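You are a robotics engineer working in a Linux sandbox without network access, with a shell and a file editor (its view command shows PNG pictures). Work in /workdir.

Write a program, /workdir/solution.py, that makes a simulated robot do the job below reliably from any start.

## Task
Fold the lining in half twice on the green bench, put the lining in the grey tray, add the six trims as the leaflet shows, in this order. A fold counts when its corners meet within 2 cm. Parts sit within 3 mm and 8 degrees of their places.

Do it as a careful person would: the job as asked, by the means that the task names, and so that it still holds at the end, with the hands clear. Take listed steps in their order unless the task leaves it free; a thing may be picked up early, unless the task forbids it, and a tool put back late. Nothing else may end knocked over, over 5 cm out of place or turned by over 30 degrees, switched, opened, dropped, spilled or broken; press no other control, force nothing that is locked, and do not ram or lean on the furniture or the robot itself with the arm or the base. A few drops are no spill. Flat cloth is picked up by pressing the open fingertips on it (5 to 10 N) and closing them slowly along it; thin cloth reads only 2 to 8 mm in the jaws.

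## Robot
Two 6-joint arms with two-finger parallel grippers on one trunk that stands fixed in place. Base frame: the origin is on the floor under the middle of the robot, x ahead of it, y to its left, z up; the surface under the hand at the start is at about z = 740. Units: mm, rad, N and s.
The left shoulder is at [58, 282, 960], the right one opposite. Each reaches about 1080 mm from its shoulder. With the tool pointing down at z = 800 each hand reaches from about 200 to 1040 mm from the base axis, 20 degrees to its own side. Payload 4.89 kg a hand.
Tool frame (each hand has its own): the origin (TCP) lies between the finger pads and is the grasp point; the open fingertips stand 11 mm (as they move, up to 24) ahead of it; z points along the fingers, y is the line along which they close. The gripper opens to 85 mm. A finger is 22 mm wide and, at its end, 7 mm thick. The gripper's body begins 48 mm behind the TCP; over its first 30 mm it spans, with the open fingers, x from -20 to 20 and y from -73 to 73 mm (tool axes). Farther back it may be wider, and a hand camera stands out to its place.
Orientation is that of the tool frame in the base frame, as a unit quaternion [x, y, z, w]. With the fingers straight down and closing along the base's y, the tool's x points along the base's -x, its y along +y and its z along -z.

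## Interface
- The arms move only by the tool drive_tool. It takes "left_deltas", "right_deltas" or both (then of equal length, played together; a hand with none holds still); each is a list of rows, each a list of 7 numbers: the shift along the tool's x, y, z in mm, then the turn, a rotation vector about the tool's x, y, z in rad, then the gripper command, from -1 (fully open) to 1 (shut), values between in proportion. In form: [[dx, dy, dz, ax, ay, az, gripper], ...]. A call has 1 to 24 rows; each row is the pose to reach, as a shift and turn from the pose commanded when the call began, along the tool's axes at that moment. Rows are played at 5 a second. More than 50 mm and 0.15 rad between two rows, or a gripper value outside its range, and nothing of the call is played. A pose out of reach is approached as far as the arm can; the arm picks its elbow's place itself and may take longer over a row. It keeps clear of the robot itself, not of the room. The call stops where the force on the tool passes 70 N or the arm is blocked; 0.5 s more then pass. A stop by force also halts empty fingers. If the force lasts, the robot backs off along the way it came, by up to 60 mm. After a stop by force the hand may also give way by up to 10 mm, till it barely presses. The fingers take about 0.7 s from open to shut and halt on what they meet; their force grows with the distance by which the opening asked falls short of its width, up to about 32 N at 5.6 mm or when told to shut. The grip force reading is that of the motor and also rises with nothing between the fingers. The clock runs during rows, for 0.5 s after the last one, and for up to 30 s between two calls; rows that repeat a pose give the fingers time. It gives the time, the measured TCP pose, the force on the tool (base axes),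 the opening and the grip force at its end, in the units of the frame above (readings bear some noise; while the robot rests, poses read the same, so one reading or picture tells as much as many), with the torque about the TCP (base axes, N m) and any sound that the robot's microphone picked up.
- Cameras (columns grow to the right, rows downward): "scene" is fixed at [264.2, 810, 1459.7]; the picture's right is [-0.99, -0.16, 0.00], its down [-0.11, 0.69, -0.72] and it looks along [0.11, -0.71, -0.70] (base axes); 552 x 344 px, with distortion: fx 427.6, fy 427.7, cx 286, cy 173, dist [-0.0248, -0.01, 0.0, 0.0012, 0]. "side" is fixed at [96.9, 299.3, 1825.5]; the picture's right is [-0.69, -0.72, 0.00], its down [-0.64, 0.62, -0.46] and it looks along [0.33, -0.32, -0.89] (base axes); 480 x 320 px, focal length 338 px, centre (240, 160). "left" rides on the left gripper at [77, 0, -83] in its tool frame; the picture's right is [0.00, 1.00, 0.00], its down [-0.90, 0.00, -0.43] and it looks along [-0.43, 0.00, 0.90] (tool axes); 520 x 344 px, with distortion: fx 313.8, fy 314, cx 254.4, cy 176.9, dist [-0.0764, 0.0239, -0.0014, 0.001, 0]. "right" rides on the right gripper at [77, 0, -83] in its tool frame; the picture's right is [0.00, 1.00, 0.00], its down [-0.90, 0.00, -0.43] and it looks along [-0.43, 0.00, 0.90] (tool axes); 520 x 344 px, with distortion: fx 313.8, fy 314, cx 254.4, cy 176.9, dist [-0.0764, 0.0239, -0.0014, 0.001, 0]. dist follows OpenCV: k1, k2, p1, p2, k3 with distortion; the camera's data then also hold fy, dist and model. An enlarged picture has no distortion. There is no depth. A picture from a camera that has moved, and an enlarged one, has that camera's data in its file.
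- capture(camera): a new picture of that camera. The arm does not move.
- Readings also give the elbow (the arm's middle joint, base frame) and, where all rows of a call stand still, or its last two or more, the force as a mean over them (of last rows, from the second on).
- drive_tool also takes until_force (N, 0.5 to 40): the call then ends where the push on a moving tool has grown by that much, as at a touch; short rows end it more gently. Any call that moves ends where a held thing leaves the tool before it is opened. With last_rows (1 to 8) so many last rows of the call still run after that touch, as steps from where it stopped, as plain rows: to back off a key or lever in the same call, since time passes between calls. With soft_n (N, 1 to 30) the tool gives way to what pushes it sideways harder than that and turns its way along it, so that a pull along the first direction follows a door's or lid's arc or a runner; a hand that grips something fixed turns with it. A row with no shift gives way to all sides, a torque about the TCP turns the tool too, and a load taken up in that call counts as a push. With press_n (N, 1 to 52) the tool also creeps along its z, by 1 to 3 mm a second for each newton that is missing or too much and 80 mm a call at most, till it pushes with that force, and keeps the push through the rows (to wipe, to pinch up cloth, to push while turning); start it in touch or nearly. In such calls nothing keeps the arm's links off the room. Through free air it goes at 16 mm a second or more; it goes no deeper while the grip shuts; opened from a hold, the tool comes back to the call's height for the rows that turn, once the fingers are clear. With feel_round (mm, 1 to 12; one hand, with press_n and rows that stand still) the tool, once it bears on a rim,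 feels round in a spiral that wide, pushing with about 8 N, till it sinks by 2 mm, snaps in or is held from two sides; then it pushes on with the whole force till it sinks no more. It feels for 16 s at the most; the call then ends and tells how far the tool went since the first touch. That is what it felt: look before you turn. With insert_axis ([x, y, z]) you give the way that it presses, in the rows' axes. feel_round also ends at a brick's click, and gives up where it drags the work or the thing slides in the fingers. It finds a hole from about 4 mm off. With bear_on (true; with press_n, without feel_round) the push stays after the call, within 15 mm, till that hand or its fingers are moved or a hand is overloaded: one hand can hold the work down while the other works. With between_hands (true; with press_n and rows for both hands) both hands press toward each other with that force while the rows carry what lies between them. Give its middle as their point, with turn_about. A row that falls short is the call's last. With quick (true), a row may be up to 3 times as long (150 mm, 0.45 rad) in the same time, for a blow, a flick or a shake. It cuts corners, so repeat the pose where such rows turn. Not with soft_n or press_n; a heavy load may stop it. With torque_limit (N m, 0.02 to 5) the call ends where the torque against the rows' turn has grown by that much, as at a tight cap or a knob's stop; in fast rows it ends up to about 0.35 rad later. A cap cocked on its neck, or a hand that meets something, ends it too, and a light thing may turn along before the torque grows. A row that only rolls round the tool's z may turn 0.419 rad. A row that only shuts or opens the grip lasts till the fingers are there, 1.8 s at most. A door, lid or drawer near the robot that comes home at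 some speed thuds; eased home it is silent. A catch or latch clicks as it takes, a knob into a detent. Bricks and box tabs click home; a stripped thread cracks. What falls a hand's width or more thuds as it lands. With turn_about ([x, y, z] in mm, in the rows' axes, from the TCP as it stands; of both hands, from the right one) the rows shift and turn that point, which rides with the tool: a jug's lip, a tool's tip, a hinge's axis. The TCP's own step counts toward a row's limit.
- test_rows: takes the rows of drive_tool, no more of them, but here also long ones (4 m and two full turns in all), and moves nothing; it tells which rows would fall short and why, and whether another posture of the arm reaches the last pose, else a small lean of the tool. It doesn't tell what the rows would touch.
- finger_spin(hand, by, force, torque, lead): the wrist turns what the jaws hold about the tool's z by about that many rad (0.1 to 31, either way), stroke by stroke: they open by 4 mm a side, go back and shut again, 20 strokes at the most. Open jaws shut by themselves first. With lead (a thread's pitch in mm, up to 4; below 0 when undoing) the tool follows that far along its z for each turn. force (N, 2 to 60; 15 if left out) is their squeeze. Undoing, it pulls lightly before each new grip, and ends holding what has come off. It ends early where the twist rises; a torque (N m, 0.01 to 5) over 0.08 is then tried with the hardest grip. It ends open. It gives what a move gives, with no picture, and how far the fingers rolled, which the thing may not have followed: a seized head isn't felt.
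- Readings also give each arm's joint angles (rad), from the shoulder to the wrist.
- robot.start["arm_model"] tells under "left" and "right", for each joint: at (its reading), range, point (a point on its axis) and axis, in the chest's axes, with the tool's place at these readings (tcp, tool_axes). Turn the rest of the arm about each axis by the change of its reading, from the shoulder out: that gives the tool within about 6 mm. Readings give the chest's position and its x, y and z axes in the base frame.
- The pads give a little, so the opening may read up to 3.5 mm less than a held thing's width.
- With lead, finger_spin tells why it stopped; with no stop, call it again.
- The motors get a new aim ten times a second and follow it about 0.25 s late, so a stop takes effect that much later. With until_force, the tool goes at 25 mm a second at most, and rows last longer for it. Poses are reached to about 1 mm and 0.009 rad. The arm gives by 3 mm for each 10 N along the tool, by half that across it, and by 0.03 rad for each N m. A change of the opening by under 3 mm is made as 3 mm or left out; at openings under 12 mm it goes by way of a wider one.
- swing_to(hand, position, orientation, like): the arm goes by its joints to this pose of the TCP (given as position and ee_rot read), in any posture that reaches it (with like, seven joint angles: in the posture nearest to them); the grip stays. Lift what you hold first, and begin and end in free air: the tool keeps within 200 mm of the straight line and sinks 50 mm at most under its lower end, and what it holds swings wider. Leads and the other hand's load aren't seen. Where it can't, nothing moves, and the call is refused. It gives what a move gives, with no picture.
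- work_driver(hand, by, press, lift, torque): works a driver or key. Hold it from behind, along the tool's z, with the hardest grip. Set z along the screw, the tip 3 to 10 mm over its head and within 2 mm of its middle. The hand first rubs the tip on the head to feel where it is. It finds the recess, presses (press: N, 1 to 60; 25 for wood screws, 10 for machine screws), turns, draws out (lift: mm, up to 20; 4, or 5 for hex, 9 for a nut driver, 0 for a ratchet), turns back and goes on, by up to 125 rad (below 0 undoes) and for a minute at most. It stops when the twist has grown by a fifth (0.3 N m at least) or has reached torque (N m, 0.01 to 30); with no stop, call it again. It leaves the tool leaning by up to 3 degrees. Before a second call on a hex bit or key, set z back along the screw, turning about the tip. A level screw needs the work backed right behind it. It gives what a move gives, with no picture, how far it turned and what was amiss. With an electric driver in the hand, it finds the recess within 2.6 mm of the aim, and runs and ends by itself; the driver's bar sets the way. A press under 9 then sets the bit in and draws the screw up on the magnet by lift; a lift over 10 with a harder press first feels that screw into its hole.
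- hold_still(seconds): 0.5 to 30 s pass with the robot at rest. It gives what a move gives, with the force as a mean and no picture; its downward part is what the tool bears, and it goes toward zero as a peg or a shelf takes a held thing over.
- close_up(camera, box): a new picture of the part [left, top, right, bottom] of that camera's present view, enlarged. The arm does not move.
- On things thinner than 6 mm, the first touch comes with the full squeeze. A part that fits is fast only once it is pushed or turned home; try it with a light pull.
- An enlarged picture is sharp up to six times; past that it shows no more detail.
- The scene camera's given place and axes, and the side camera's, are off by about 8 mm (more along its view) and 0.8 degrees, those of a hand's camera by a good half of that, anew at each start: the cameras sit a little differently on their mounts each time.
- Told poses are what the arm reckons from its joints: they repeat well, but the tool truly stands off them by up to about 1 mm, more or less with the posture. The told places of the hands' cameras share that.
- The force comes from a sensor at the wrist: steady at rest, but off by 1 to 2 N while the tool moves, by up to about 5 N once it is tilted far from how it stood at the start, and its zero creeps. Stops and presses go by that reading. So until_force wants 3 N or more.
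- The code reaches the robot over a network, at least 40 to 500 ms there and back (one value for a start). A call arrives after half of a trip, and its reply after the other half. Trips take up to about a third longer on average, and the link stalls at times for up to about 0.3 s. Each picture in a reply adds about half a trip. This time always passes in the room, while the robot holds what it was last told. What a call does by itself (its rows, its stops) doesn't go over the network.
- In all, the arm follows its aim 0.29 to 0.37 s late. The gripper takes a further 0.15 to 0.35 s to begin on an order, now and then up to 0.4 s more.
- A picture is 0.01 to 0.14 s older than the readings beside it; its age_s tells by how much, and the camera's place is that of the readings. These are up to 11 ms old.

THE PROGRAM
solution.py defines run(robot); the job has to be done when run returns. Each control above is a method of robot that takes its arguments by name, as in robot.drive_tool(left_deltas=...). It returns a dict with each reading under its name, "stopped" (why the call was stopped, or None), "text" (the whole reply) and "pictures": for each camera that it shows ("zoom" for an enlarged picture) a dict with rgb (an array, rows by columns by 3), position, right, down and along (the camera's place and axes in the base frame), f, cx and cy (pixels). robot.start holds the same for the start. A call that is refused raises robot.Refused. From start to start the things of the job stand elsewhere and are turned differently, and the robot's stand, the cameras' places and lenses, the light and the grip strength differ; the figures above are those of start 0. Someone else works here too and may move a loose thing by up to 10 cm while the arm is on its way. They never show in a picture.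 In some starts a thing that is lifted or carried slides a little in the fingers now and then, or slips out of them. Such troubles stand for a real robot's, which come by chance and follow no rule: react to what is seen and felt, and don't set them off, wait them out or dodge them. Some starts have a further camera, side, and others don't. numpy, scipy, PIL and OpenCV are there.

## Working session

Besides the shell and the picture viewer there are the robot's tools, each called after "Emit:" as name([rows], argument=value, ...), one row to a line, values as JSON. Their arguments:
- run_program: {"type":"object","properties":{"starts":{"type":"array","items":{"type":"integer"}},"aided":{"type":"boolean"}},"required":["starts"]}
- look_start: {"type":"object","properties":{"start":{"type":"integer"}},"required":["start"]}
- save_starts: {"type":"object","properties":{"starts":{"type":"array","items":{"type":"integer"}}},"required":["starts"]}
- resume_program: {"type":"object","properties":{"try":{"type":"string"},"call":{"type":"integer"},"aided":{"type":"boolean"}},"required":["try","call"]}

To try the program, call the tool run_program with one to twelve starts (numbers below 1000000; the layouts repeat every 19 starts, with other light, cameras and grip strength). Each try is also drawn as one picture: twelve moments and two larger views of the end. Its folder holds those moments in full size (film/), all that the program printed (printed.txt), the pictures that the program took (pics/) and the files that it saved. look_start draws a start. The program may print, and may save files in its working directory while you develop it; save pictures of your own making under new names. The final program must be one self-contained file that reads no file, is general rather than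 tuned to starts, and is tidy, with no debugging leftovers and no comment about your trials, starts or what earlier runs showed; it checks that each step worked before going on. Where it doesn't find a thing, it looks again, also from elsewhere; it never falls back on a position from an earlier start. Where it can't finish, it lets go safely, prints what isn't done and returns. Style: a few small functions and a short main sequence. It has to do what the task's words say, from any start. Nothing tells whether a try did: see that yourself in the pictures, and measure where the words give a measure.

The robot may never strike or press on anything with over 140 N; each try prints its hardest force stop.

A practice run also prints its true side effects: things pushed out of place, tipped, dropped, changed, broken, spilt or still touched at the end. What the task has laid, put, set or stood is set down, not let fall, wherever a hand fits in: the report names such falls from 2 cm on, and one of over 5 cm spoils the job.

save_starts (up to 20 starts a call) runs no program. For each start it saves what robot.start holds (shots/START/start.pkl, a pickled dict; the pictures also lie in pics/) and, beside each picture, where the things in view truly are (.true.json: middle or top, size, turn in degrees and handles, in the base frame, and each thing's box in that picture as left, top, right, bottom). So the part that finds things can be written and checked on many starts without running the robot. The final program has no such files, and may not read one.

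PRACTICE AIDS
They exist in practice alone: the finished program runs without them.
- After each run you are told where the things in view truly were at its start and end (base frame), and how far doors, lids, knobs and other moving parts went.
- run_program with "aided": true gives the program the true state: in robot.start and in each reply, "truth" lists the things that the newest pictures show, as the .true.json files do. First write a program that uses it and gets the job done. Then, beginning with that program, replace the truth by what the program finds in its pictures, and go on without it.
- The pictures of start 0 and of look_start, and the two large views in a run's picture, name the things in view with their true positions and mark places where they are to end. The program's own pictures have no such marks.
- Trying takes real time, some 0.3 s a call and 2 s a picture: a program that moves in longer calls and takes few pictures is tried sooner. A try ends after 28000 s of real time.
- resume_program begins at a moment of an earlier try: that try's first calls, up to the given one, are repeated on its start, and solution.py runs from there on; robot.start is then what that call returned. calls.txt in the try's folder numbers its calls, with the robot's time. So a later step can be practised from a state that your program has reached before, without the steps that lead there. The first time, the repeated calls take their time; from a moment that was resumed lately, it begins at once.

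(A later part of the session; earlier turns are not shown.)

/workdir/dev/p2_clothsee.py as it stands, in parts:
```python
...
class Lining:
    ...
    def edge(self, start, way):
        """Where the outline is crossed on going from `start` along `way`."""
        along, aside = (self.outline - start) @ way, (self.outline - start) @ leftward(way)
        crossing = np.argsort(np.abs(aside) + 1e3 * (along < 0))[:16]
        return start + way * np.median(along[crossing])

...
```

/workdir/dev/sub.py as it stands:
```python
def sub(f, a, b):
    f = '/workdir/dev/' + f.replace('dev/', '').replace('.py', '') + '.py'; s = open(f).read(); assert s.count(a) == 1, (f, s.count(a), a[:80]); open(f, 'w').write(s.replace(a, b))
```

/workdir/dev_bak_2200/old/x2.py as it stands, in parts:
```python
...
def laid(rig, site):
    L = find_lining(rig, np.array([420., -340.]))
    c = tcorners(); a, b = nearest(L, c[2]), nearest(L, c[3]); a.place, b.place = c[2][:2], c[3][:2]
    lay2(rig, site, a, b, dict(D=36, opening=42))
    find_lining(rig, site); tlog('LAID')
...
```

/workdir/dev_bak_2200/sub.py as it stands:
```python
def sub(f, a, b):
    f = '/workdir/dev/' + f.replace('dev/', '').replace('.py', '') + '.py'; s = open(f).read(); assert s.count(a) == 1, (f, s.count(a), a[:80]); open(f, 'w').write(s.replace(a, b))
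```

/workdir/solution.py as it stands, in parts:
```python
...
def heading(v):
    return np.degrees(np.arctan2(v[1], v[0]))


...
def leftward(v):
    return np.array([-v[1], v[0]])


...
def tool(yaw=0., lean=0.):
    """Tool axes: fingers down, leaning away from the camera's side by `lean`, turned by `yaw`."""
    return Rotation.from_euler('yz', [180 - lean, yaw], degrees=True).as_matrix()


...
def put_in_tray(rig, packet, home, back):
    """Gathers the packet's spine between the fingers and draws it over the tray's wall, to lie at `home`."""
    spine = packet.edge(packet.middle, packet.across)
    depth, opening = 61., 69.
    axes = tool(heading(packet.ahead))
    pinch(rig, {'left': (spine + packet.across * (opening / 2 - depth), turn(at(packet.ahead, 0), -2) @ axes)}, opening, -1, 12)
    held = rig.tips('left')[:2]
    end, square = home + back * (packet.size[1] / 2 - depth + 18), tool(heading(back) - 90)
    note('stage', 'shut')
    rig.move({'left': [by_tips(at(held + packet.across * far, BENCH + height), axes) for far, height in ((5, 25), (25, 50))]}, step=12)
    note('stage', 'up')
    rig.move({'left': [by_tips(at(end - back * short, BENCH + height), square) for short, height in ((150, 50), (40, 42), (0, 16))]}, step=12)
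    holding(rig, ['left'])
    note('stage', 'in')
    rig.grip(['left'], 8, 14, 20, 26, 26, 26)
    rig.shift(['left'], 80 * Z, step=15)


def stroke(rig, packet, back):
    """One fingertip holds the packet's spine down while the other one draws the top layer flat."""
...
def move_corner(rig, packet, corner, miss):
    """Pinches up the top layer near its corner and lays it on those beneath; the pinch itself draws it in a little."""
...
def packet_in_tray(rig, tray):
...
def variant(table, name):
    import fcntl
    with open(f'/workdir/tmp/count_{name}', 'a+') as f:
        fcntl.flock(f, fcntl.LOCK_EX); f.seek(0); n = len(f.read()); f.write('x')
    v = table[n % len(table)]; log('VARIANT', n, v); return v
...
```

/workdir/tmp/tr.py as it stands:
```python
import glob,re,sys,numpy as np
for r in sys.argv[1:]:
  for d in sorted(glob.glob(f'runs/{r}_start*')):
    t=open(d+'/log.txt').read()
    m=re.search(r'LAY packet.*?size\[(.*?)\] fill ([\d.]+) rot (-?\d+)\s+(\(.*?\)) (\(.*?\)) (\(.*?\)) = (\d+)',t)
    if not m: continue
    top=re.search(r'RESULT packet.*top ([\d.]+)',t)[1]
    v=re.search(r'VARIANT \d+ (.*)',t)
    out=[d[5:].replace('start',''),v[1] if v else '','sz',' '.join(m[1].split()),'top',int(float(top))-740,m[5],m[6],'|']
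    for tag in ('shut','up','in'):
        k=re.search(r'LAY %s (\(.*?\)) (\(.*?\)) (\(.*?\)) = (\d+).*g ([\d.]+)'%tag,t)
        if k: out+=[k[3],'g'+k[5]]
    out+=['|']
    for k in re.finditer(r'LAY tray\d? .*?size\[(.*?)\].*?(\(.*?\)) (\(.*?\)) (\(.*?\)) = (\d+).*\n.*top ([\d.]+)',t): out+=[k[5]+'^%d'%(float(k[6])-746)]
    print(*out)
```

```bash
cd /workdir; python3 tmp/tr.py 086 087 089 090 091 092 093 096 099 100 2>&1 | cut -c1-170
```

```text
086_589 {'depth': 75.0, 'd': 9} sz 161.5 162.9 top 17 (-4,1) (2,0) | (2,-1) g9.2 (6,12) g5.9 (10,18) g5.9 | 20^21 14^17
086_590 {'depth': 61.0, 'd': 11, 'tilt': 1} sz 165.3 160.4 top 25 (5,4) (8,2) | (8,2) g11.6 (7,10) g11.2 (12,20) g9.6 | 24^24 19^23
086_591 {'depth': 61.0, 'd': 6} sz 163.3 162.1 top 15 (8,3) (12,2) | (12,3) g6.7 (16,11) g3.7 (19,17) g4.1 | 25^32 15^23 15^22 12^20
086_592 {'depth': 61.0, 'd': 11, 'tilt': 1} sz 162.2 160.6 top 18 (-2,-2) (5,0) | (7,-1) g10.8 (10,11) g10.0 (14,20) g10.0 | 23^24 19^21
086_593 {'depth': 61.0, 'd': 11, 'tilt': 1} sz 163.8 160.4 top 21 (0,1) (4,0) | (4,0) g4.8 (5,-2) g4.5 (7,4) g4.5 | 8^20 9^17 10^17 9^17
086_594 {'depth': 61.0, 'd': 6} sz 162.4 162.9 top 17 (4,-1) (7,-1) | (8,-1) g8.3 (9,1) g6.5 (13,12) g6.5 | 17^21 11^18 10^18 9^18
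086_595 {'depth': 75.0, 'd': 9} sz 161.8 161.9 top 18 (-2,2) (3,3) | (3,1) g7.6 (3,6) g6.0 (1,16) g6.0 | 15^23 5^17 5^16
086_596 {'depth': 61.0, 'd': 11, 'tilt': 1} sz 162.2 163.1 top 12 (-5,2) (-1,1) | (-1,0) g7.6 (2,10) g5.0 (2,17) g5.0 | 16^30 13^26 10^29 9^30
086_597 {'depth': 61.0, 'd': 6} sz 160.6 161.3 top 15 (0,1) (3,0) | (4,-1) g8.1 (6,7) g6.4 (7,13) g6.4 | 14^27 8^26 8^26 8^26
086_598 {'depth': 75.0, 'd': 9} sz 162.2 161.4 top 18 (5,2) (10,6) | (10,8) g6.6 (13,18) g5.9 (16,25) g5.9 | 29^24 16^18 14^16 12^15
086_599 {'depth': 61.0, 'd': 6} sz 164.2 161.9 top 18 (4,1) (9,2) | (12,5) g3.6 (14,17) g3.6 (12,23) g3.6 | 23^29 21^21 10^19 8^18
086_600 {'depth': 75.0, 'd': 9} sz 168.2 163.2 top 13 (11,4) (13,7) | (14,5) g7.0 (13,5) g4.3 (12,5) g4.3 | 13^36 12^29 12^24 12^21
087_601  sz 166.1 166.9 top 21 (-10,-11) (-1,7) | (-1,3) g10.9 (-2,24) g10.2 (-1,39) g10.2 | 38^29 36^23 36^23 33^22
087_602  sz 165.2 161.7 top 17 (-9,-3) (-3,-3) | (-3,-7) g7.5 (2,1) g3.9 (6,14) g4.5 | 19^20 11^21 10^22
087_603  sz 162.5 163.2 top 16 (3,2) (6,2) | (8,2) g9.6 (10,10) g4.0 (11,17) g4.0 | 17^24 11^17 9^16
087_604  sz 168.9 160.4 top 16 (-12,-16) (-8,-19) | (-10,-24) g6.3 (-5,-16) g5.9 (-2,-8) g5.9 | 21^32 22^22
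087_605  sz 164.8 161.3 top 12 (-8,-1) (-2,-1) | (-1,-2) g7.3 (-2,6) g6.4 (-2,9) g6.4 | 7^19 7^15 7^14
087_606  sz 161.7 162.9 top 18 (-2,-1) (3,1) | (4,1) g4.4 (7,14) g4.4 (4,16) g4.4 | 14^27 10^24 8^24 7^25
087_607  sz 162.2 163. top 18 (1,-2) (7,-1) | (9,-2) g8.6 (16,18) g3.5 (20,29) g3.5 | 32^37 21^34 17^34 16^33
087_608  sz 164.4 161.1 top 15 (-9,4) (-4,0) | (-3,-2) g6.4 (-1,-1) g5.6 (1,4) g5.3 | 8^29 7^22 8^21 8^20
087_609  sz 162.9 159.6 top 22 (5,7) (6,7) | (6,6) g9.5 (6,16) g9.2 (11,22) g9.2 | 24^28 18^23 12^23 9^22
087_610  sz 161.9 163.4 top 20 (-2,-7) (6,-7) | (8,-8) g13.3 (6,-5) g11.9 (7,8) g11.9 | 10^25 7^20 6^20 6^20
087_620  sz 165.1 162.5 top 22 (-9,-7) (3,9) | (2,9) g7.5 (3,20) g4.5 (3,35) g4.0 | 33^33 17^30 11^29 11^28
087_639  sz 162.8 161.3 top 15 (-6,0) (1,0) | (3,-2) g4.8 (4,0) g4.8 (6,8) g4.8 | 10^29 8^17 7^16 6^16
091_715 (-1, 6) sz 163. 165.9 top 24 (-4,-9) (9,10) | (9,1) g10.4 (8,10) g9.9 (5,14) g9.9 | 29^33 23^24
091_734 (-1, 6) sz 163.6 163.2 top 24 (-3,0) (10,14) | (10,11) g10.5 (10,23) g8.8 (7,38) g8.8 | 38^33 35^27
091_753 (-1, 6) sz 165.1 161. top 26 (3,9) (14,28) | (11,22) g2.4 (14,32) g2.4 (12,40) g2.4 | 42^34 41^26
091_772 (-3, 4) sz 163.3 160. top 25 (-5,-5) (5,12) | (3,9) g6.9 (3,15) g4.0 (7,25) g4.0 | 25^26 26^25
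091_829 (-3, 4) sz 165. 161.8 top 27 (0,-4) (10,12) | (8,6) g10.3 (14,37) g10.3 (18,48) g10.3 | 57^32 52^24
093_1111  sz 161. 163.3 top 16 (-1,-2) (4,-2) | (7,-2) g7.6 (8,0) g6.4 (11,15) g6.4 | 17^20 11^22 8^22 8^22
093_1112  sz 161.1 162.7 top 17 (1,-7) (4,-9) | (6,-9) g8.9 (5,-8) g5.9 (6,0) g5.9 | 7^24 7^15 6^15
093_1113  sz 164.6 162.8 top 12 (1,3) (6,3) | (8,10) g4.9 (11,14) g4.9 (14,21) g4.3 | 25^20 10^13 10^13
093_1115  sz 161.7 165.6 top 18 (-5,-14) (5,-2) | (6,2) g6.9 (12,20) g4.5 (18,36) g4.5 | 38^25 34^20 35^20
093_1116  sz 162.5 160.7 top 24 (-3,1) (0,-2) | (0,-2) g9.0 (1,-2) g6.1 (2,5) g6.1 | 7^25 6^24 6^24
093_1117  sz 161.7 160.3 top 12 (-3,2) (1,3) | (1,3) g3.5 (6,9) g3.5 (8,17) g3.5 | 18^35 21^23
093_1118  sz 162.3 161.8 top 16 (-6,-6) (-3,-8) | (-3,-9) g7.2 (-1,-8) g5.9 (1,4) g5.9 | 5^21 5^21 5^21 5^21
093_1119  sz 160.7 161.9 top 12 (2,-1) (4,-1) | (6,-2) g6.0 (6,-2) g4.5 (8,4) g4.5 | 9^21 10^18 10^16
093_1120  sz 162.2 162.7 top 24 (4,-4) (7,0) | (7,-3) g8.0 (8,0) g6.4 (10,6) g6.4 | 10^29 10^28 10^27 9^27
093_1121  sz 162.3 161.3 top 13 (-1,-1) (3,0) | (4,0) g6.5 (7,10) g4.3 (4,14) g4.3 | 11^24 7^17 6^17 6^16
093_1122  sz 161.2 162.7 top 15 (-1,-5) (2,-3) | (2,-4) g4.5 (2,-4) g4.5 (6,3) g4.5 | 7^20 11^15 10^15
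093_1123  sz 162. 161.8 top 16 (-3,-9) (1,-7) | (4,-4) g7.7 (8,13) g4.1 (13,24) g4.3 | 24^21 15^20 9^21
096_1124 {'wrong': 0, 'plan': [(6, 25), (6, 0), 's', (20, 25)]} sz 160.4 161.4 top 13 (3,-1) (6,1) | (7,0) g7.2 (7,4) g5.5 (9,9) g5.5 | 12^28 7^26
096_1125 {'wrong': 1, 'plan': [(20, 25), (20, 0), 's', (12, 25)]} sz 162.4 159.1 top 17 (3,1) (8,21) | (11,19) g3.8 (9,22) g3.8 (9,28) g3.8 | 28^39 30^28 28^23 28^20 23^2
096_1126 {'wrong': 0, 'plan': ['s', (20, 25), (6, 25), (12, 0)]} sz 163.5 160.4 top 23 (2,-4) (4,-4) | (-1,-6) g4.5 (-1,2) g4.5 (-2,10) g4.5 | 20^29 20^26
096_1127 {'wrong': 1, 'plan': [(12, 25), (20, 25), 's', (6, 25)]} sz 167.6 161.1 top 28 (-1,-10) (12,7) | (11,3) g11.1 (10,12) g10.4 (11,16) g10.4 | 24^29 11^25 9^25
096_1128 {'wrong': 1, 'plan': ['s', (20, 25), (6, 25), (12, 0)]} sz 161.4 157.1 top 20 (-1,9) (8,12) | (5,8) g11.2 (9,34) g10.9 (18,49) g10.9 | 57^29 57^25
096_1130 {'wrong': 0, 'plan': [(12, 25), (20, 25), 's', (6, 25)]} sz 162.4 162. top 16 (-6,-2) (0,-2) | (0,-5) g7.0 (1,-5) g5.5 (2,3) g5.5 | 5^20 6^14
096_1131 {'wrong': 1, 'plan': [(20, 25), (20, 0), 's', (12, 25)]} sz 164.2 165.3 top 24 (-3,-11) (10,7) | (10,7) g6.1 (6,18) g3.2 (13,40) g3.2 | 41^39 26^25 26^24 17^20 1
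096_1132 {'wrong': 1, 'plan': [(6, 25), (6, 0), 's', (20, 25)]} sz 181.4 164.2 top 29 (-24,-27) (-54,92) | |
096_1133 {'wrong': 1, 'plan': [(12, 25), (20, 25), 's', (6, 25)]} sz 163.4 162.9 top 23 (0,-3) (12,10) | (11,9) g3.1 (11,22) g3.1 (11,35) g3.1 | 37^42 28^34 25^34 24^26 2
096_1134 {'wrong': 0, 'plan': [(20, 25), (20, 0), 's', (12, 25)]} sz 160.9 162.9 top 16 (-2,-6) (2,-6) | (3,-8) g4.8 (3,-8) g4.4 (5,3) g4.4 | 6^19 6^15
096_1135 {'wrong': 1, 'plan': [(6, 25), (6, 0), 's', (20, 25)]} sz 164.4 158.7 top 22 (-3,-1) (7,13) | (2,8) g2.9 (1,16) g2.9 (1,33) g2.9 | 33^36
099_1140 {'wrong': 0, 'plan': 'rrs'} sz 161.9 162.9 top 16 (1,0) (4,1) | (6,-2) g6.8 (10,29) g5.1 (20,42) g5.1 | 46^24 45^21 45^22 39^21
099_1141 {'wrong': 1, 'plan': 'srr'} sz 163. 161.6 top 25 (-5,-4) (8,12) | (8,9) g8.0 (7,12) g7.7 (5,17) g7.7 | 20^39 11^30
099_1142 {'wrong': 1, 'plan': 'srr'} sz 162.7 163.3 top 21 (1,0) (11,16) | (10,11) g7.7 (12,23) g4.1 (12,35) g4.1 | 36^25 35^21 24^19 15^27
099_1143 {'wrong': 0, 'plan': 'rrs'} sz 159.4 161.2 top 15 (3,-2) (6,0) | (7,0) g6.6 (8,5) g2.8 (9,13) g2.8 | 20^29 6^24
099_1144 {'wrong': 1, 'plan': 'srr'} sz 161.1 158.9 top 23 (-2,1) (6,17) | (5,14) g7.1 (8,20) g6.0 (10,32) g6.0 | 32^27 33^23 22^19 11^21
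099_1145 {'wrong': 1, 'plan': 'rrs'} sz 165.9 160. top 22 (6,1) (12,11) | (7,1) g3.2 (10,7) g3.2 (10,17) g3.2 | 22^36 19^28 23^27
099_1146 {'wrong': 0, 'plan': 'rrs'} sz 160.7 164.5 top 13 (-2,1) (3,1) | (3,0) g8.1 (8,10) g5.9 (15,26) g5.9 | 29^23 23^21 13^16 9^14
099_1147 {'wrong': 0, 'plan': 'rrs'} sz 159.9 160.8 top 36 (-3,-3) (0,-3) | (-1,-6) g12.8 (-1,-5) g8.4 (0,-1) g8.4 | 5^27
099_1149 {'wrong': 1, 'plan': 'srr'} sz 165.4 162.2 top 23 (-1,-3) (11,11) | (7,11) g4.4 (4,13) g3.1 (2,16) g3.1 | 19^39 16^27 5^26 9^25
099_1150 {'wrong': 1, 'plan': 'rrs'} sz 162. 168.9 top 25 (-11,-13) (6,7) | (8,0) g10.8 (5,7) g10.5 (5,14) g10.5 | 35^34 26^29
099_1151 {'wrong': 1, 'plan': 'rrs'} sz 163.6 161.2 top 24 (-4,-4) (11,12) | (11,10) g6.3 (2,15) g2.7 (8,41) g2.7 | 41^39 28^28 33^26
100_1171 [(20, 70), (60, 130), (70, 10)] sz 161.4 163.5 top 16 (-3,-5) (6,-3) | (6,-4) g6.6 (6,-4) g5.9 (9,5) g5.9 | 11^22
100_1190 [(30, 55), (90, 110), (100, 10)] sz 162.1 160.5 top 17 (-5,1) (1,0) | (3,0) g6.0 (2,5) g4.1 (0,6) g4.1 | 7^27
100_1209 [(30, 55), (90, 110), (50, 10)] sz 160.9 163.3 top 16 (-3,-3) (3,-6) | (6,-7) g6.0 (4,3) g2.4 (8,21) g2.4 | 22^21 26^21 19^19 15^20
100_1228 [(30, 55), (90, 110), (100, 10)] sz 161.7 162.2 top 18 (-1,-2) (5,0) | (6,-1) g9.2 (10,11) g8.2 (16,24) g8.2 | 28^24 36^19 39^23 30^22
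100_1285 [(20, 70), (60, 130), (70, 10)] sz 161.7 162.1 top 17 (-4,3) (2,3) | (6,8) g6.0 (15,25) g3.9 (19,32) g3.9 | 38^22 38^19 26^22
100_1304 [(30, 55), (90, 110), (100, 10)] sz 161.6 162.7 top 17 (-4,-7) (2,-4) | (3,-4) g4.4 (3,6) g4.0 (-3,6) g4.0 | 8^29
100_1323 [(20, 70), (60, 130), (70, 10)] sz 162.2 162.6 top 11 (-3,2) (1,1) | (1,0) g9.1 (13,24) g4.4 (18,31) g4.4 | 33^22 30^18 23^19
100_1361 [(30, 55), (90, 110), (50, 10)] sz 162.3 161.9 top 13 (0,3) (2,2) | (3,1) g6.5 (3,1) g4.7 (5,4) g4.7 | 6^20
```

```bash
cd /workdir; cp -r dev dev_bak_2320; cat > tmp/ed.py <<'EOF'
from sub import sub
sub('p5_fold', '''def stroke(rig, packet, back):
    """One fingertip holds the packet's spine down while the other one draws the top layer flat."""
    centre, axes = packet.edge(packet.middle - 40 * leftward(back), back) - 36 * back, tool(heading(back) - 90)
''', '''def stroke(rig, packet, inset):
    """One fingertip holds the packet down, that far inside its spine, while the other one draws the top layer flat."""
    back = packet.across
    centre, axes = packet.edge(packet.middle + (35 + inset / 2) * packet.ahead, back) - (25 + inset) * back, tool(heading(back) - 90)
''')
sub('p5_fold', '''def move_corner(rig, packet, corner, miss):
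    """Pinches up the top layer near its corner and lays it on those beneath; the pinch itself draws it in a little."""
''', '''def move_corner(rig, packet, corner, miss, room):
    """Pinches up the top layer near its corner and lays it on those beneath; the tray's wall is `room` from that corner."""
''')
sub('p5_fold', '''square @ ([8, 2] - miss)''', '''square @ np.maximum([8, 0] - 1.3 * miss, [-15, -room])''')
sub('p8_main', '''    packet = laid = packet_in_tray(rig, tray)
''', '''    packet = packet_in_tray(rig, tray)
''')
sub('p8_main', '''    for remedy in ('stroke', 'stroke', 'move', 'move', 'move'):
        taut = (laid.middle - packet.middle) @ back > 12        # the whole packet has followed a stroke
        if remedy == 'stroke' and np.linalg.norm(miss) > 9 and not taut:
            stroke(rig, packet, back)
        elif remedy == 'move' and np.linalg.norm(miss) > 15:
            move_corner(rig, packet, corner, miss)
        else:
            continue
''', '''    for inset, allowed in PLAN:
        if np.linalg.norm(miss) < allowed:
            break
        if inset:
            stroke(rig, packet, inset)
        else:
            move_corner(rig, packet, corner, miss, (corner - home) @ back + 118)
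''')
sub('p8_main', "miss, remedy)", "miss, 'm' if not inset else 's' if inset < 20 else 'f')")
sub('p8_main', "def stow_lining", "PLAN = [(11, 9), (36, 12), (0, 13), (0, 12), (0, 12), (0, 15)]\n\n\ndef stow_lining")
EOF
PYTHONPATH=dev python3 tmp/ed.py
cat > dev/e71.py <<'EOF'
def add_trim(*a): pass
_run3 = run
def run(robot):
    PLAN[:2] = variant([[(11, 9), (36, 9)], [(36, 9), (11, 9)]], 'e71'); _run3(robot)
EOF
grep -n "across\|def edge" dev/p2_clothsee.py | head; dev/mk e59 e71; sed -i 's/(5, 25), (25, 50)/(5, 25), (25, 70)/; s/((150, 50), (40, 42), (0, 16))/((150, 70), (40, 50), (0, 16))/' solution.py; grep -n "(25, 70)\|(150, 70)" solution.py
```

```text
62:        self.across = leftward(self.ahead)
63:        self.size = np.ptp(self.outline @ np.c_[self.ahead, self.across], axis=0)
66:    def edge(self, start, way):
73:        """The strength of the weave's ribs that lie across `way`."""
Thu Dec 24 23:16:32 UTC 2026
checked 1692 lines DUPLICATES {'first_fold', 'survey', 'find_lining', 'second_fold', 'run', 'note', 'add_trim'}
933:    rig.move({'left': [by_tips(at(held + packet.across * far, BENCH + height), axes) for far, height in ((5, 25), (25, 70))]}, step=12)
935:    rig.move({'left': [by_tips(at(end - back * short, BENCH + height), square) for short, height in ((150, 70), (40, 50), (0, 16))]}, step=12)
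```

Emit:
run_program(starts=[1400,1401,1402,1403,1404,1405,1406,1407,1408,1409,1410,1411], aided=true)

```text
start 1400: the program ran to its end; ended at 399 s after 224 calls; force stops 0; side effects: none; picture: runs/101_start1400/film.png
truly, at the start (base frame, mm): lining middle [448.0, -456.0, 754.0], its own corners [[422.0, -498.0, 741.0], [353.0, -455.0, 741.0], [413.0, -302.0, 741.0], [549.0, -519.0, 741.0]], 37% lying open; green bench top [620.0, 125.0, 740.0], turned 90.0 degrees; grey tray top [360.0, 170.0, 746.0], turned -90.0 degrees; small webbing roll middle [539.0, 377.0, 761.0], turned 18.0 degrees; small thread cone middle [550.0, 485.0, 784.0], turned 137.0 degrees; zip tape roll middle [397.0, 363.0, 764.0], turned 83.0 degrees; wound bobbin middle [425.0, 426.0, 755.0], turned 8.0 degrees; wound bobbin middle [328.0, 362.0, 755.0], turned -126.0 degrees; strap buckle middle [265.0, 361.0, 755.0], turned -177.0 degrees; tray leaflet middle [690.0, -10.0, 873.0], turned -90.0 degrees; roll of pouch cloth middle [854.0, -400.0, 782.0], turned -180.0 degrees; trims board middle [414.0, 404.0, 747.0], turned -94.0 degrees; roll of pouch cloth middle [969.0, -410.0, 790.0], turned -180.0 degrees
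truly, at the end (base frame, mm): lining middle [361.0, 198.0, 750.0], its own corners [[425.0, 114.0, 748.0], [428.0, 114.0, 747.0], [428.0, 120.0, 748.0], [419.0, 118.0, 749.0]], 24% lying open; green bench top [620.0, 125.0, 740.0], turned 90.0 degrees; grey tray top [360.0, 170.0, 746.0], turned -90.0 degrees; small webbing roll middle [539.0, 377.0, 761.0], turned 18.0 degrees; small thread cone middle [550.0, 485.0, 784.0], turned 137.0 degrees; zip tape roll middle [397.0, 363.0, 764.0], turned 83.0 degrees; wound bobbin middle [425.0, 426.0, 755.0], turned 8.0 degrees; wound bobbin middle [328.0, 362.0, 755.0], turned -126.0 degrees; strap buckle middle [265.0, 361.0, 755.0], turned -177.0 degrees; grey tray middle [420.0, 170.0, 774.0], turned -90.0 degrees; tray leaflet middle [690.0, -10.0, 873.0], turned -90.0 degrees; trims board middle [414.0, 404.0, 747.0], turned -94.0 degrees

start 1401: the program ran to its end; ended at 420 s after 229 calls; force stops 0; side effects: none; picture: runs/101_start1401/film.png
truly, at the start (base frame, mm): lining middle [443.0, -378.0, 754.0], its own corners [[404.0, -411.0, 740.0], [352.0, -354.0, 741.0], [453.0, -216.0, 741.0], [525.0, -474.0, 741.0]], 38% lying open; green bench top [620.0, 125.0, 740.0], turned 90.0 degrees; grey tray top [360.0, 170.0, 746.0], turned -90.0 degrees; small webbing roll middle [523.0, 372.0, 761.0], turned 145.0 degrees; small thread cone middle [513.0, 456.0, 788.0], turned -179.0 degrees; zip tape roll middle [428.0, 389.0, 764.0], turned -166.0 degrees; wound bobbin middle [362.0, 430.0, 755.0], turned -90.0 degrees; wound bobbin middle [359.0, 326.0, 755.0], turned -111.0 degrees; strap buckle middle [305.0, 436.0, 758.0], turned -111.0 degrees; roll of pouch cloth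 middle [854.0, -400.0, 782.0], turned -180.0 degrees; grey tray middle [420.0, 170.0, 774.0], turned -90.0 degrees; tray leaflet middle [690.0, -10.0, 873.0], turned -90.0 degrees; trims board middle [415.0, 390.0, 747.0], turned -90.0 degrees; roll of pouch cloth middle [969.0, -410.0, 790.0], turned -180.0 degrees
truly, at the end (base frame, mm): lining middle [362.0, 201.0, 749.0], its own corners [[443.0, 137.0, 749.0], [442.0, 134.0, 748.0], [441.0, 130.0, 747.0], [436.0, 127.0, 747.0]], 25% lying open; green bench top [620.0, 125.0, 740.0], turned 90.0 degrees; grey tray top [360.0, 170.0, 746.0], turned -90.0 degrees; small webbing roll middle [523.0, 372.0, 761.0], turned 145.0 degrees; small thread cone middle [513.0, 456.0, 788.0], turned -179.0 degrees; zip tape roll middle [428.0, 389.0, 764.0], turned -166.0 degrees; wound bobbin middle [362.0, 430.0, 755.0], turned -90.0 degrees; wound bobbin middle [359.0, 326.0, 755.0], turned -111.0 degrees; strap buckle middle [305.0, 436.0, 758.0], turned -111.0 degrees; grey tray middle [420.0, 170.0, 774.0], turned -90.0 degrees; tray leaflet middle [690.0, -10.0, 873.0], turned -90.0 degrees; trims board middle [415.0, 390.0, 747.0], turned -90.0 degrees

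start 1402: the program ran to its end; ended at 428 s after 229 calls; force stops 0; side effects: none; picture: runs/101_start1402/film.png
truly, at the start (base frame, mm): lining middle [479.0, -492.0, 757.0], its own corners [[443.0, -518.0, 741.0], [434.0, -497.0, 758.0], [440.0, -371.0, 741.0], [587.0, -550.0, 741.0]], 31% lying open; green bench top [670.0, 75.0, 740.0], turned 90.0 degrees; grey tray top [410.0, 120.0, 746.0], turned -90.0 degrees; small webbing roll middle [611.0, 299.0, 761.0], turned -123.0 degrees; small thread cone middle [539.0, 429.0, 784.0], turned -84.0 degrees; zip tape roll middle [480.0, 305.0, 764.0], turned -90.0 degrees; wound bobbin middle [370.0, 293.0, 755.0], turned 114.0 degrees; wound bobbin middle [411.0, 358.0, 755.0], turned -111.0 degrees; strap buckle middle [332.0, 344.0, 760.0], turned -177.0 degrees; tray leaflet middle [740.0, -60.0, 873.0], turned -90.0 degrees; grey tray middle [470.0, 120.0, 774.0], turned -90.0 degrees; trims board middle [465.0, 340.0, 747.0], turned -90.0 degrees
truly, at the end (base frame, mm): lining middle [408.0, 108.0, 750.0], its own corners [[470.0, 22.0, 748.0], [469.0, 23.0, 747.0], [462.0, 27.0, 750.0], [465.0, 24.0, 749.0]], 26% lying open; green bench top [670.0, 75.0, 740.0], turned 90.0 degrees; grey tray top [410.0, 120.0, 746.0], turned -90.0 degrees; small webbing roll middle [611.0, 299.0, 761.0], turned -123.0 degrees; small thread cone middle [539.0, 429.0, 784.0], turned -84.0 degrees; zip tape roll middle [480.0, 305.0, 764.0], turned -90.0 degrees; wound bobbin middle [370.0, 293.0, 755.0], turned 114.0 degrees; wound bobbin middle [411.0, 358.0, 755.0], turned -111.0 degrees; strap buckle middle [332.0, 344.0, 760.0], turned -177.0 degrees; grey tray middle [470.0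, 120.0, 774.0], turned -90.0 degrees; tray leaflet middle [740.0, -60.0, 873.0], turned -90.0 degrees; trims board middle [465.0, 340.0, 747.0], turned -90.0 degrees

start 1403: the program ran to its end; ended at 500 s after 268 calls; force stops 0; side effects: none; picture: runs/101_start1403/film.png
truly, at the start (base frame, mm): lining middle [484.0, -421.0, 756.0], its own corners [[457.0, -460.0, 741.0], [389.0, -440.0, 767.0], [439.0, -271.0, 741.0], [590.0, -468.0, 741.0]], 36% lying open; green bench top [670.0, 75.0, 740.0], turned 90.0 degrees; grey tray top [410.0, 120.0, 746.0], turned -90.0 degrees; small webbing roll middle [594.0, 299.0, 761.0], turned -92.0 degrees; small thread cone middle [627.0, 428.0, 783.0], turned 105.0 degrees; zip tape roll middle [484.0, 303.0, 764.0], turned -92.0 degrees; wound bobbin middle [418.0, 380.0, 755.0], turned -92.0 degrees; wound bobbin middle [432.0, 329.0, 755.0], turned -75.0 degrees; strap buckle middle [324.0, 328.0, 757.0], turned -50.0 degrees; grey tray middle [470.0, 120.0, 774.0], turned -90.0 degrees; trims board middle [470.0, 338.0, 747.0], turned -92.0 degrees; tray leaflet middle [740.0, -60.0, 873.0], turned -90.0 degrees
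truly, at the end (base frame, mm): lining middle [401.0, 116.0, 749.0], its own corners [[450.0, 22.0, 748.0], [448.0, 25.0, 747.0], [432.0, 28.0, 749.0], [445.0, 26.0, 749.0]], 26% lying open; green bench top [670.0, 75.0, 740.0], turned 90.0 degrees; grey tray top [410.0, 120.0, 746.0], turned -90.0 degrees; small webbing roll middle [594.0, 299.0, 761.0], turned -92.0 degrees; small thread cone middle [627.0, 428.0, 783.0], turned 105.0 degrees; zip tape roll middle [484.0, 303.0, 764.0], turned -92.0 degrees; wound bobbin middle [418.0, 380.0, 755.0], turned -92.0 degrees; wound bobbin middle [432.0, 329.0, 755.0], turned -75.0 degrees; strap buckle middle [324.0, 328.0, 757.0], turned -50.0 degrees; grey tray middle [470.0, 120.0, 774.0], turned -90.0 degrees; tray leaflet middle [740.0, -60.0, 873.0], turned -90.0 degrees; trims board middle [470.0, 338.0, 747.0], turned -92.0 degrees

start 1404: the program ran to its end; ended at 553 s after 279 calls; force stops 1, the hardest at 70 N; side effects: none; picture: runs/101_start1404/film.png
truly, at the start (base frame, mm): lining middle [485.0, -383.0, 756.0], its own corners [[445.0, -404.0, 741.0], [433.0, -383.0, 754.0], [452.0, -308.0, 743.0], [557.0, -458.0, 741.0]], 26% lying open; green bench top [620.0, 125.0, 740.0], turned 90.0 degrees; grey tray top [360.0, 170.0, 746.0], turned -90.0 degrees; small webbing roll middle [543.0, 357.0, 761.0], turned -89.0 degrees; small thread cone middle [447.0, 481.0, 784.0], turned -148.0 degrees; zip tape roll middle [425.0, 341.0, 764.0], turned -79.0 degrees; wound bobbin middle [363.0, 428.0, 755.0], turned -89.0 degrees; wound bobbin middle [364.0, 363.0, 755.0], turned -89.0 degrees; strap buckle middle [275.0, 368.0, 758.0], turned 126.0 degrees; tray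 leaflet middle [692.0, -66.0, 873.0], turned -90.0 degrees; trims board middle [417.0, 389.0, 747.0], turned -89.0 degrees; grey tray middle [420.0, 170.0, 774.0], turned -90.0 degrees; roll of pouch cloth middle [854.0, -400.0, 782.0], turned -180.0 degrees; roll of pouch cloth middle [969.0, -410.0, 790.0], turned -180.0 degrees
truly, at the end (base frame, mm): lining middle [369.0, 192.0, 750.0], its own corners [[445.0, 118.0, 747.0], [439.0, 117.0, 747.0], [448.0, 121.0, 749.0], [443.0, 122.0, 748.0]], 25% lying open; green bench top [620.0, 125.0, 740.0], turned 90.0 degrees; grey tray top [360.0, 170.0, 746.0], turned -90.0 degrees; small webbing roll middle [543.0, 357.0, 761.0], turned -89.0 degrees; small thread cone middle [447.0, 481.0, 784.0], turned -148.0 degrees; zip tape roll middle [425.0, 341.0, 764.0], turned -79.0 degrees; wound bobbin middle [363.0, 428.0, 755.0], turned -89.0 degrees; wound bobbin middle [364.0, 363.0, 755.0], turned -89.0 degrees; strap buckle middle [275.0, 368.0, 758.0], turned 126.0 degrees; grey tray middle [420.0, 170.0, 774.0], turned -90.0 degrees; tray leaflet middle [692.0, -66.0, 873.0], turned -90.0 degrees; trims board middle [417.0, 389.0, 747.0], turned -89.0 degrees

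start 1405: the program ran to its end; ended at 401 s after 195 calls; force stops 0; side effects: none; picture: runs/101_start1405/film.png
truly, at the start (base frame, mm): lining middle [456.0, -414.0, 754.0], its own corners [[419.0, -426.0, 741.0], [384.0, -369.0, 742.0], [473.0, -260.0, 741.0], [524.0, -518.0, 741.0]], 36% lying open; green bench top [670.0, 75.0, 740.0], turned 90.0 degrees; grey tray top [410.0, 120.0, 746.0], turned -90.0 degrees; small webbing roll middle [580.0, 369.0, 761.0], turned -60.0 degrees; small thread cone middle [481.0, 385.0, 788.0], turned 36.0 degrees; zip tape roll middle [480.0, 293.0, 764.0], turned -134.0 degrees; wound bobbin middle [412.0, 380.0, 755.0], turned -90.0 degrees; wound bobbin middle [382.0, 281.0, 755.0], turned -16.0 degrees; strap buckle middle [348.0, 382.0, 758.0], turned 25.0 degrees; tray leaflet middle [740.0, -60.0, 873.0], turned -90.0 degrees; grey tray middle [470.0, 120.0, 774.0], turned -90.0 degrees; roll of pouch cloth middle [904.0, -450.0, 782.0], turned -180.0 degrees; trims board middle [465.0, 340.0, 747.0], turned -90.0 degrees
truly, at the end (base frame, mm): lining middle [413.0, 141.0, 750.0], its own corners [[491.0, 73.0, 749.0], [485.0, 69.0, 749.0], [487.0, 65.0, 747.0], [482.0, 66.0, 747.0]], 24% lying open; green bench top [670.0, 75.0, 740.0], turned 90.0 degrees; grey tray top [410.0, 120.0, 746.0], turned -90.0 degrees; small webbing roll middle [580.0, 369.0, 761.0], turned -60.0 degrees; small thread cone middle [481.0, 385.0, 788.0], turned 36.0 degrees; zip tape roll middle [480.0, 293.0, 764.0], turned -134.0 degrees; wound bobbin middle [412.0, 380.0, 755.0], turned -90.0 degrees; wound bobbin middle [382.0, 281.0, 755.0], turned -16.0 degrees; strap buckle middle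 [348.0, 382.0, 758.0], turned 25.0 degrees; grey tray middle [470.0, 120.0, 774.0], turned -90.0 degrees; tray leaflet middle [740.0, -60.0, 873.0], turned -90.0 degrees; trims board middle [465.0, 340.0, 747.0], turned -90.0 degrees

start 1406: the program ran to its end; ended at 519 s after 269 calls; force stops 0; side effects: none; picture: runs/101_start1406/film.png
truly, at the start (base frame, mm): lining middle [407.0, -355.0, 753.0], its own corners [[380.0, -401.0, 741.0], [317.0, -346.0, 741.0], [361.0, -203.0, 741.0], [522.0, -417.0, 741.0]], 38% lying open; green bench top [620.0, 125.0, 740.0], turned 90.0 degrees; grey tray top [360.0, 170.0, 746.0], turned -90.0 degrees; small webbing roll middle [540.0, 433.0, 761.0], turned -9.0 degrees; small thread cone middle [466.0, 446.0, 788.0], turned -84.0 degrees; zip tape roll middle [418.0, 368.0, 764.0], turned -84.0 degrees; wound bobbin middle [406.0, 421.0, 755.0], turned 35.0 degrees; wound bobbin middle [357.0, 361.0, 755.0], turned -50.0 degrees; strap buckle middle [247.0, 392.0, 755.0], turned 75.0 degrees; tray leaflet middle [690.0, -10.0, 873.0], turned -90.0 degrees; grey tray middle [420.0, 170.0, 774.0], turned -90.0 degrees; trims board middle [400.0, 401.0, 747.0], turned -84.0 degrees; roll of pouch cloth middle [854.0, -400.0, 782.0], turned -180.0 degrees
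truly, at the end (base frame, mm): lining middle [364.0, 152.0, 749.0], its own corners [[417.0, 65.0, 748.0], [416.0, 62.0, 747.0], [414.0, 74.0, 750.0], [416.0, 67.0, 749.0]], 26% lying open; green bench top [620.0, 125.0, 740.0], turned 90.0 degrees; grey tray top [360.0, 170.0, 746.0], turned -90.0 degrees; small webbing roll middle [540.0, 433.0, 761.0], turned -9.0 degrees; small thread cone middle [466.0, 446.0, 788.0], turned -84.0 degrees; zip tape roll middle [418.0, 368.0, 764.0], turned -84.0 degrees; wound bobbin middle [406.0, 421.0, 755.0], turned 35.0 degrees; wound bobbin middle [357.0, 361.0, 755.0], turned -50.0 degrees; strap buckle middle [247.0, 392.0, 755.0], turned 75.0 degrees; grey tray middle [420.0, 170.0, 774.0], turned -90.0 degrees; tray leaflet middle [690.0, -10.0, 873.0], turned -90.0 degrees; trims board middle [400.0, 401.0, 747.0], turned -84.0 degrees

start 1407: the program ran to its end; ended at 383 s after 210 calls; force stops 0; side effects: none; picture: runs/101_start1407/film.png
truly, at the start (base frame, mm): lining middle [535.0, -412.0, 753.0], its own corners [[492.0, -449.0, 741.0], [447.0, -378.0, 741.0], [543.0, -260.0, 741.0], [618.0, -510.0, 741.0]], 39% lying open; green bench top [670.0, 75.0, 740.0], turned 90.0 degrees; grey tray top [410.0, 120.0, 746.0], turned -90.0 degrees; small webbing roll middle [586.0, 300.0, 761.0], turned -94.0 degrees; small thread cone middle [585.0, 474.0, 759.0], turned 177.0 degrees; zip tape roll middle [476.0, 308.0, 764.0], turned -94.0 degrees; wound bobbin middle [457.0, 366.0, 755.0], turned 154.0 degrees; wound bobbin middle [401.0, 367.0, 755.0], turned 131.0 degrees; strap buckle middle [313.0, 346.0, 757.0], turned -23.0 degrees; roll of pouch cloth middle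 [904.0, -450.0, 782.0], turned -180.0 degrees; grey tray middle [470.0, 120.0, 774.0], turned -90.0 degrees; trims board middle [464.0, 344.0, 747.0], turned -94.0 degrees; tray leaflet middle [740.0, -60.0, 873.0], turned -90.0 degrees; roll of pouch cloth middle [1019.0, -460.0, 790.0], turned -180.0 degrees
truly, at the end (base frame, mm): lining middle [414.0, 140.0, 749.0], its own corners [[487.0, 67.0, 748.0], [481.0, 64.0, 748.0], [487.0, 61.0, 747.0], [482.0, 59.0, 747.0]], 26% lying open; green bench top [670.0, 75.0, 740.0], turned 90.0 degrees; grey tray top [410.0, 120.0, 746.0], turned -90.0 degrees; small webbing roll middle [586.0, 300.0, 761.0], turned -94.0 degrees; small thread cone middle [585.0, 474.0, 759.0], turned 177.0 degrees; zip tape roll middle [476.0, 308.0, 764.0], turned -94.0 degrees; wound bobbin middle [457.0, 366.0, 755.0], turned 154.0 degrees; wound bobbin middle [401.0, 367.0, 755.0], turned 131.0 degrees; strap buckle middle [313.0, 346.0, 757.0], turned -23.0 degrees; grey tray middle [470.0, 120.0, 774.0], turned -90.0 degrees; tray leaflet middle [740.0, -60.0, 873.0], turned -90.0 degrees; trims board middle [464.0, 344.0, 747.0], turned -94.0 degrees

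start 1408: the program ran to its end; ended at 457 s after 226 calls; force stops 0; side effects: none; picture: runs/101_start1408/film.png
truly, at the start (base frame, mm): lining middle [426.0, -448.0, 758.0], its own corners [[394.0, -480.0, 741.0], [342.0, -437.0, 755.0], [368.0, -394.0, 745.0], [524.0, -515.0, 741.0]], 27% lying open; green bench top [620.0, 125.0, 740.0], turned 90.0 degrees; grey tray top [360.0, 170.0, 746.0], turned -90.0 degrees; small webbing roll middle [582.0, 346.0, 760.0], turned -114.0 degrees; small thread cone middle [529.0, 421.0, 788.0], turned 93.0 degrees; zip tape roll middle [418.0, 372.0, 764.0], turned -18.0 degrees; wound bobbin middle [312.0, 428.0, 755.0], turned -132.0 degrees; wound bobbin middle [407.0, 433.0, 755.0], turned 87.0 degrees; strap buckle middle [295.0, 350.0, 759.0], turned 19.0 degrees; tray leaflet middle [690.0, -10.0, 873.0], turned -90.0 degrees; grey tray middle [420.0, 170.0, 774.0], turned -90.0 degrees; trims board middle [415.0, 390.0, 747.0], turned -90.0 degrees
truly, at the end (base frame, mm): lining middle [363.0, 181.0, 749.0], its own corners [[437.0, 107.0, 747.0], [430.0, 103.0, 747.0], [439.0, 109.0, 748.0], [433.0, 108.0, 748.0]], 25% lying open; grey tray top [360.0, 170.0, 746.0], turned -90.0 degrees; small webbing roll middle [582.0, 346.0, 760.0], turned -114.0 degrees; small thread cone middle [529.0, 421.0, 788.0], turned 93.0 degrees; zip tape roll middle [418.0, 372.0, 764.0], turned -18.0 degrees; wound bobbin middle [312.0, 428.0, 755.0], turned -132.0 degrees; wound bobbin middle [407.0, 433.0, 755.0], turned 87.0 degrees; strap buckle middle [295.0, 350.0, 759.0], turned 19.0 degrees; grey tray middle [420.0, 170.0, 774.0], turned -90.0 degrees; tray leaflet middle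 [690.0, -10.0, 873.0], turned -90.0 degrees; trims board middle [415.0, 390.0, 747.0], turned -90.0 degrees

start 1409: the program ran to its end; ended at 387 s after 214 calls; force stops 0; side effects: none; picture: runs/101_start1409/film.png
truly, at the start (base frame, mm): lining middle [524.0, -470.0, 755.0], its own corners [[509.0, -512.0, 741.0], [434.0, -485.0, 744.0], [473.0, -320.0, 741.0], [630.0, -528.0, 741.0]], 36% lying open; green bench top [720.0, 25.0, 740.0], turned 90.0 degrees; grey tray top [460.0, 70.0, 746.0], turned -90.0 degrees; small webbing roll middle [608.0, 373.0, 760.0], turned -4.0 degrees; small thread cone middle [434.0, 339.0, 788.0], turned 68.0 degrees; zip tape roll middle [547.0, 258.0, 764.0], turned -88.0 degrees; wound bobbin middle [497.0, 314.0, 755.0], turned 154.0 degrees; wound bobbin middle [479.0, 265.0, 755.0], turned -88.0 degrees; strap buckle middle [361.0, 263.0, 753.0], turned -165.0 degrees; grey tray middle [520.0, 70.0, 774.0], turned -90.0 degrees; trims board middle [531.0, 292.0, 747.0], turned -88.0 degrees; tray leaflet middle [790.0, -110.0, 873.0], turned -90.0 degrees
truly, at the end (base frame, mm): lining middle [466.0, 76.0, 750.0], its own corners [[532.0, -3.0, 749.0], [525.0, 6.0, 749.0], [534.0, -11.0, 747.0], [530.0, -11.0, 747.0]], 26% lying open; green bench top [720.0, 25.0, 740.0], turned 90.0 degrees; grey tray top [460.0, 70.0, 746.0], turned -90.0 degrees; small webbing roll middle [608.0, 373.0, 760.0], turned -4.0 degrees; small thread cone middle [434.0, 339.0, 788.0], turned 68.0 degrees; zip tape roll middle [547.0, 258.0, 764.0], turned -88.0 degrees; wound bobbin middle [497.0, 314.0, 755.0], turned 154.0 degrees; wound bobbin middle [479.0, 265.0, 755.0], turned -88.0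 degrees; strap buckle middle [361.0, 263.0, 753.0], turned -165.0 degrees; grey tray middle [520.0, 70.0, 774.0], turned -90.0 degrees; tray leaflet middle [790.0, -110.0, 873.0], turned -90.0 degrees; trims board middle [531.0, 292.0, 747.0], turned -88.0 degrees

start 1410: the program ran to its end; ended at 440 s after 223 calls; force stops 1, the hardest at 70 N; side effects: none; picture: runs/101_start1410/film.png
truly, at the start (base frame, mm): lining middle [366.0, -433.0, 759.0], its own corners [[320.0, -468.0, 741.0], [298.0, -389.0, 747.0], [323.0, -369.0, 760.0], [451.0, -514.0, 741.0]], 27% lying open; green bench top [620.0, 125.0, 740.0], turned 90.0 degrees; grey tray top [360.0, 170.0, 746.0], turned -90.0 degrees; small webbing roll middle [543.0, 357.0, 761.0], turned 56.0 degrees; small thread cone middle [482.0, 448.0, 788.0], turned -81.0 degrees; zip tape roll middle [435.0, 351.0, 764.0], turned 38.0 degrees; wound bobbin middle [394.0, 424.0, 755.0], turned -47.0 degrees; wound bobbin middle [351.0, 334.0, 755.0], turned 75.0 degrees; strap buckle middle [274.0, 421.0, 759.0], turned -33.0 degrees; grey tray middle [420.0, 170.0, 774.0], turned -90.0 degrees; tray leaflet middle [691.0, -38.0, 873.0], turned -90.0 degrees; trims board middle [396.0, 383.0, 747.0], turned -91.0 degrees
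truly, at the end (base frame, mm): lining middle [366.0, 191.0, 750.0], its own corners [[440.0, 118.0, 748.0], [438.0, 115.0, 747.0], [444.0, 120.0, 750.0], [439.0, 120.0, 749.0]], 24% lying open; green bench top [620.0, 125.0, 740.0], turned 90.0 degrees; grey tray top [360.0, 170.0, 746.0], turned -90.0 degrees; small webbing roll middle [543.0, 357.0, 761.0], turned 56.0 degrees; small thread cone middle [482.0, 448.0, 788.0], turned -81.0 degrees; zip tape roll middle [435.0, 351.0, 764.0], turned 38.0 degrees; wound bobbin middle [394.0, 424.0, 755.0], turned -47.0 degrees; wound bobbin middle [351.0, 334.0, 755.0], turned 75.0 degrees; strap buckle middle [274.0, 421.0, 759.0], turned -33.0 degrees; grey tray middle [420.0, 170.0, 774.0], turned -90.0 degrees; tray leaflet middle [691.0, -38.0, 873.0], turned -90.0 degrees; trims board middle [396.0, 383.0, 747.0], turned -91.0 degrees

start 1411: the program ran to its end; ended at 626 s after 289 calls; force stops 1, the hardest at 70 N; side effects: none; picture: runs/101_start1411/film.png
truly, at the start (base frame, mm): lining middle [456.0, -364.0, 753.0], its own corners [[418.0, -397.0, 741.0], [369.0, -333.0, 741.0], [444.0, -219.0, 741.0], [556.0, -455.0, 741.0]], 38% lying open; green bench top [620.0, 125.0, 740.0], turned 90.0 degrees; grey tray top [360.0, 170.0, 746.0], turned -90.0 degrees; small webbing roll middle [545.0, 360.0, 761.0], turned -87.0 degrees; small thread cone middle [517.0, 528.0, 759.0], turned -20.0 degrees; zip tape roll middle [421.0, 362.0, 764.0], turned 98.0 degrees; wound bobbin middle [363.0, 426.0, 755.0], turned -87.0 degrees; wound bobbin middle [336.0, 363.0, 755.0], turned 163.0 degrees; strap buckle middle [274.0, 382.0, 758.0], turned 118.0 degrees; tray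 leaflet middle [690.0, -10.0, 873.0], turned -90.0 degrees; roll of pouch cloth middle [854.0, -400.0, 782.0], turned -180.0 degrees; trims board middle [418.0, 389.0, 747.0], turned -87.0 degrees; grey tray middle [420.0, 170.0, 774.0], turned -90.0 degrees; roll of pouch cloth middle [969.0, -410.0, 790.0], turned -180.0 degrees
truly, at the end (base frame, mm): lining middle [354.0, 154.0, 750.0], its own corners [[398.0, 72.0, 749.0], [410.0, 75.0, 749.0], [416.0, 68.0, 748.0], [414.0, 69.0, 747.0]], 25% lying open; green bench top [620.0, 125.0, 740.0], turned 90.0 degrees; grey tray top [360.0, 170.0, 746.0], turned -90.0 degrees; small webbing roll middle [545.0, 360.0, 761.0], turned -87.0 degrees; small thread cone middle [517.0, 528.0, 759.0], turned -20.0 degrees; zip tape roll middle [421.0, 362.0, 764.0], turned 98.0 degrees; wound bobbin middle [363.0, 426.0, 755.0], turned -87.0 degrees; wound bobbin middle [336.0, 363.0, 755.0], turned 163.0 degrees; strap buckle middle [274.0, 382.0, 758.0], turned 118.0 degrees; tray leaflet middle [690.0, -10.0, 873.0], turned -90.0 degrees; grey tray middle [420.0, 170.0, 774.0], turned -90.0 degrees
Stopped, as the corners of the lining have come apart. Not done: put it in the tray, add the webbing roll, add the thread cone, add the zip tape roll, add the bobbin, add the bobbin, add the buckle.
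```

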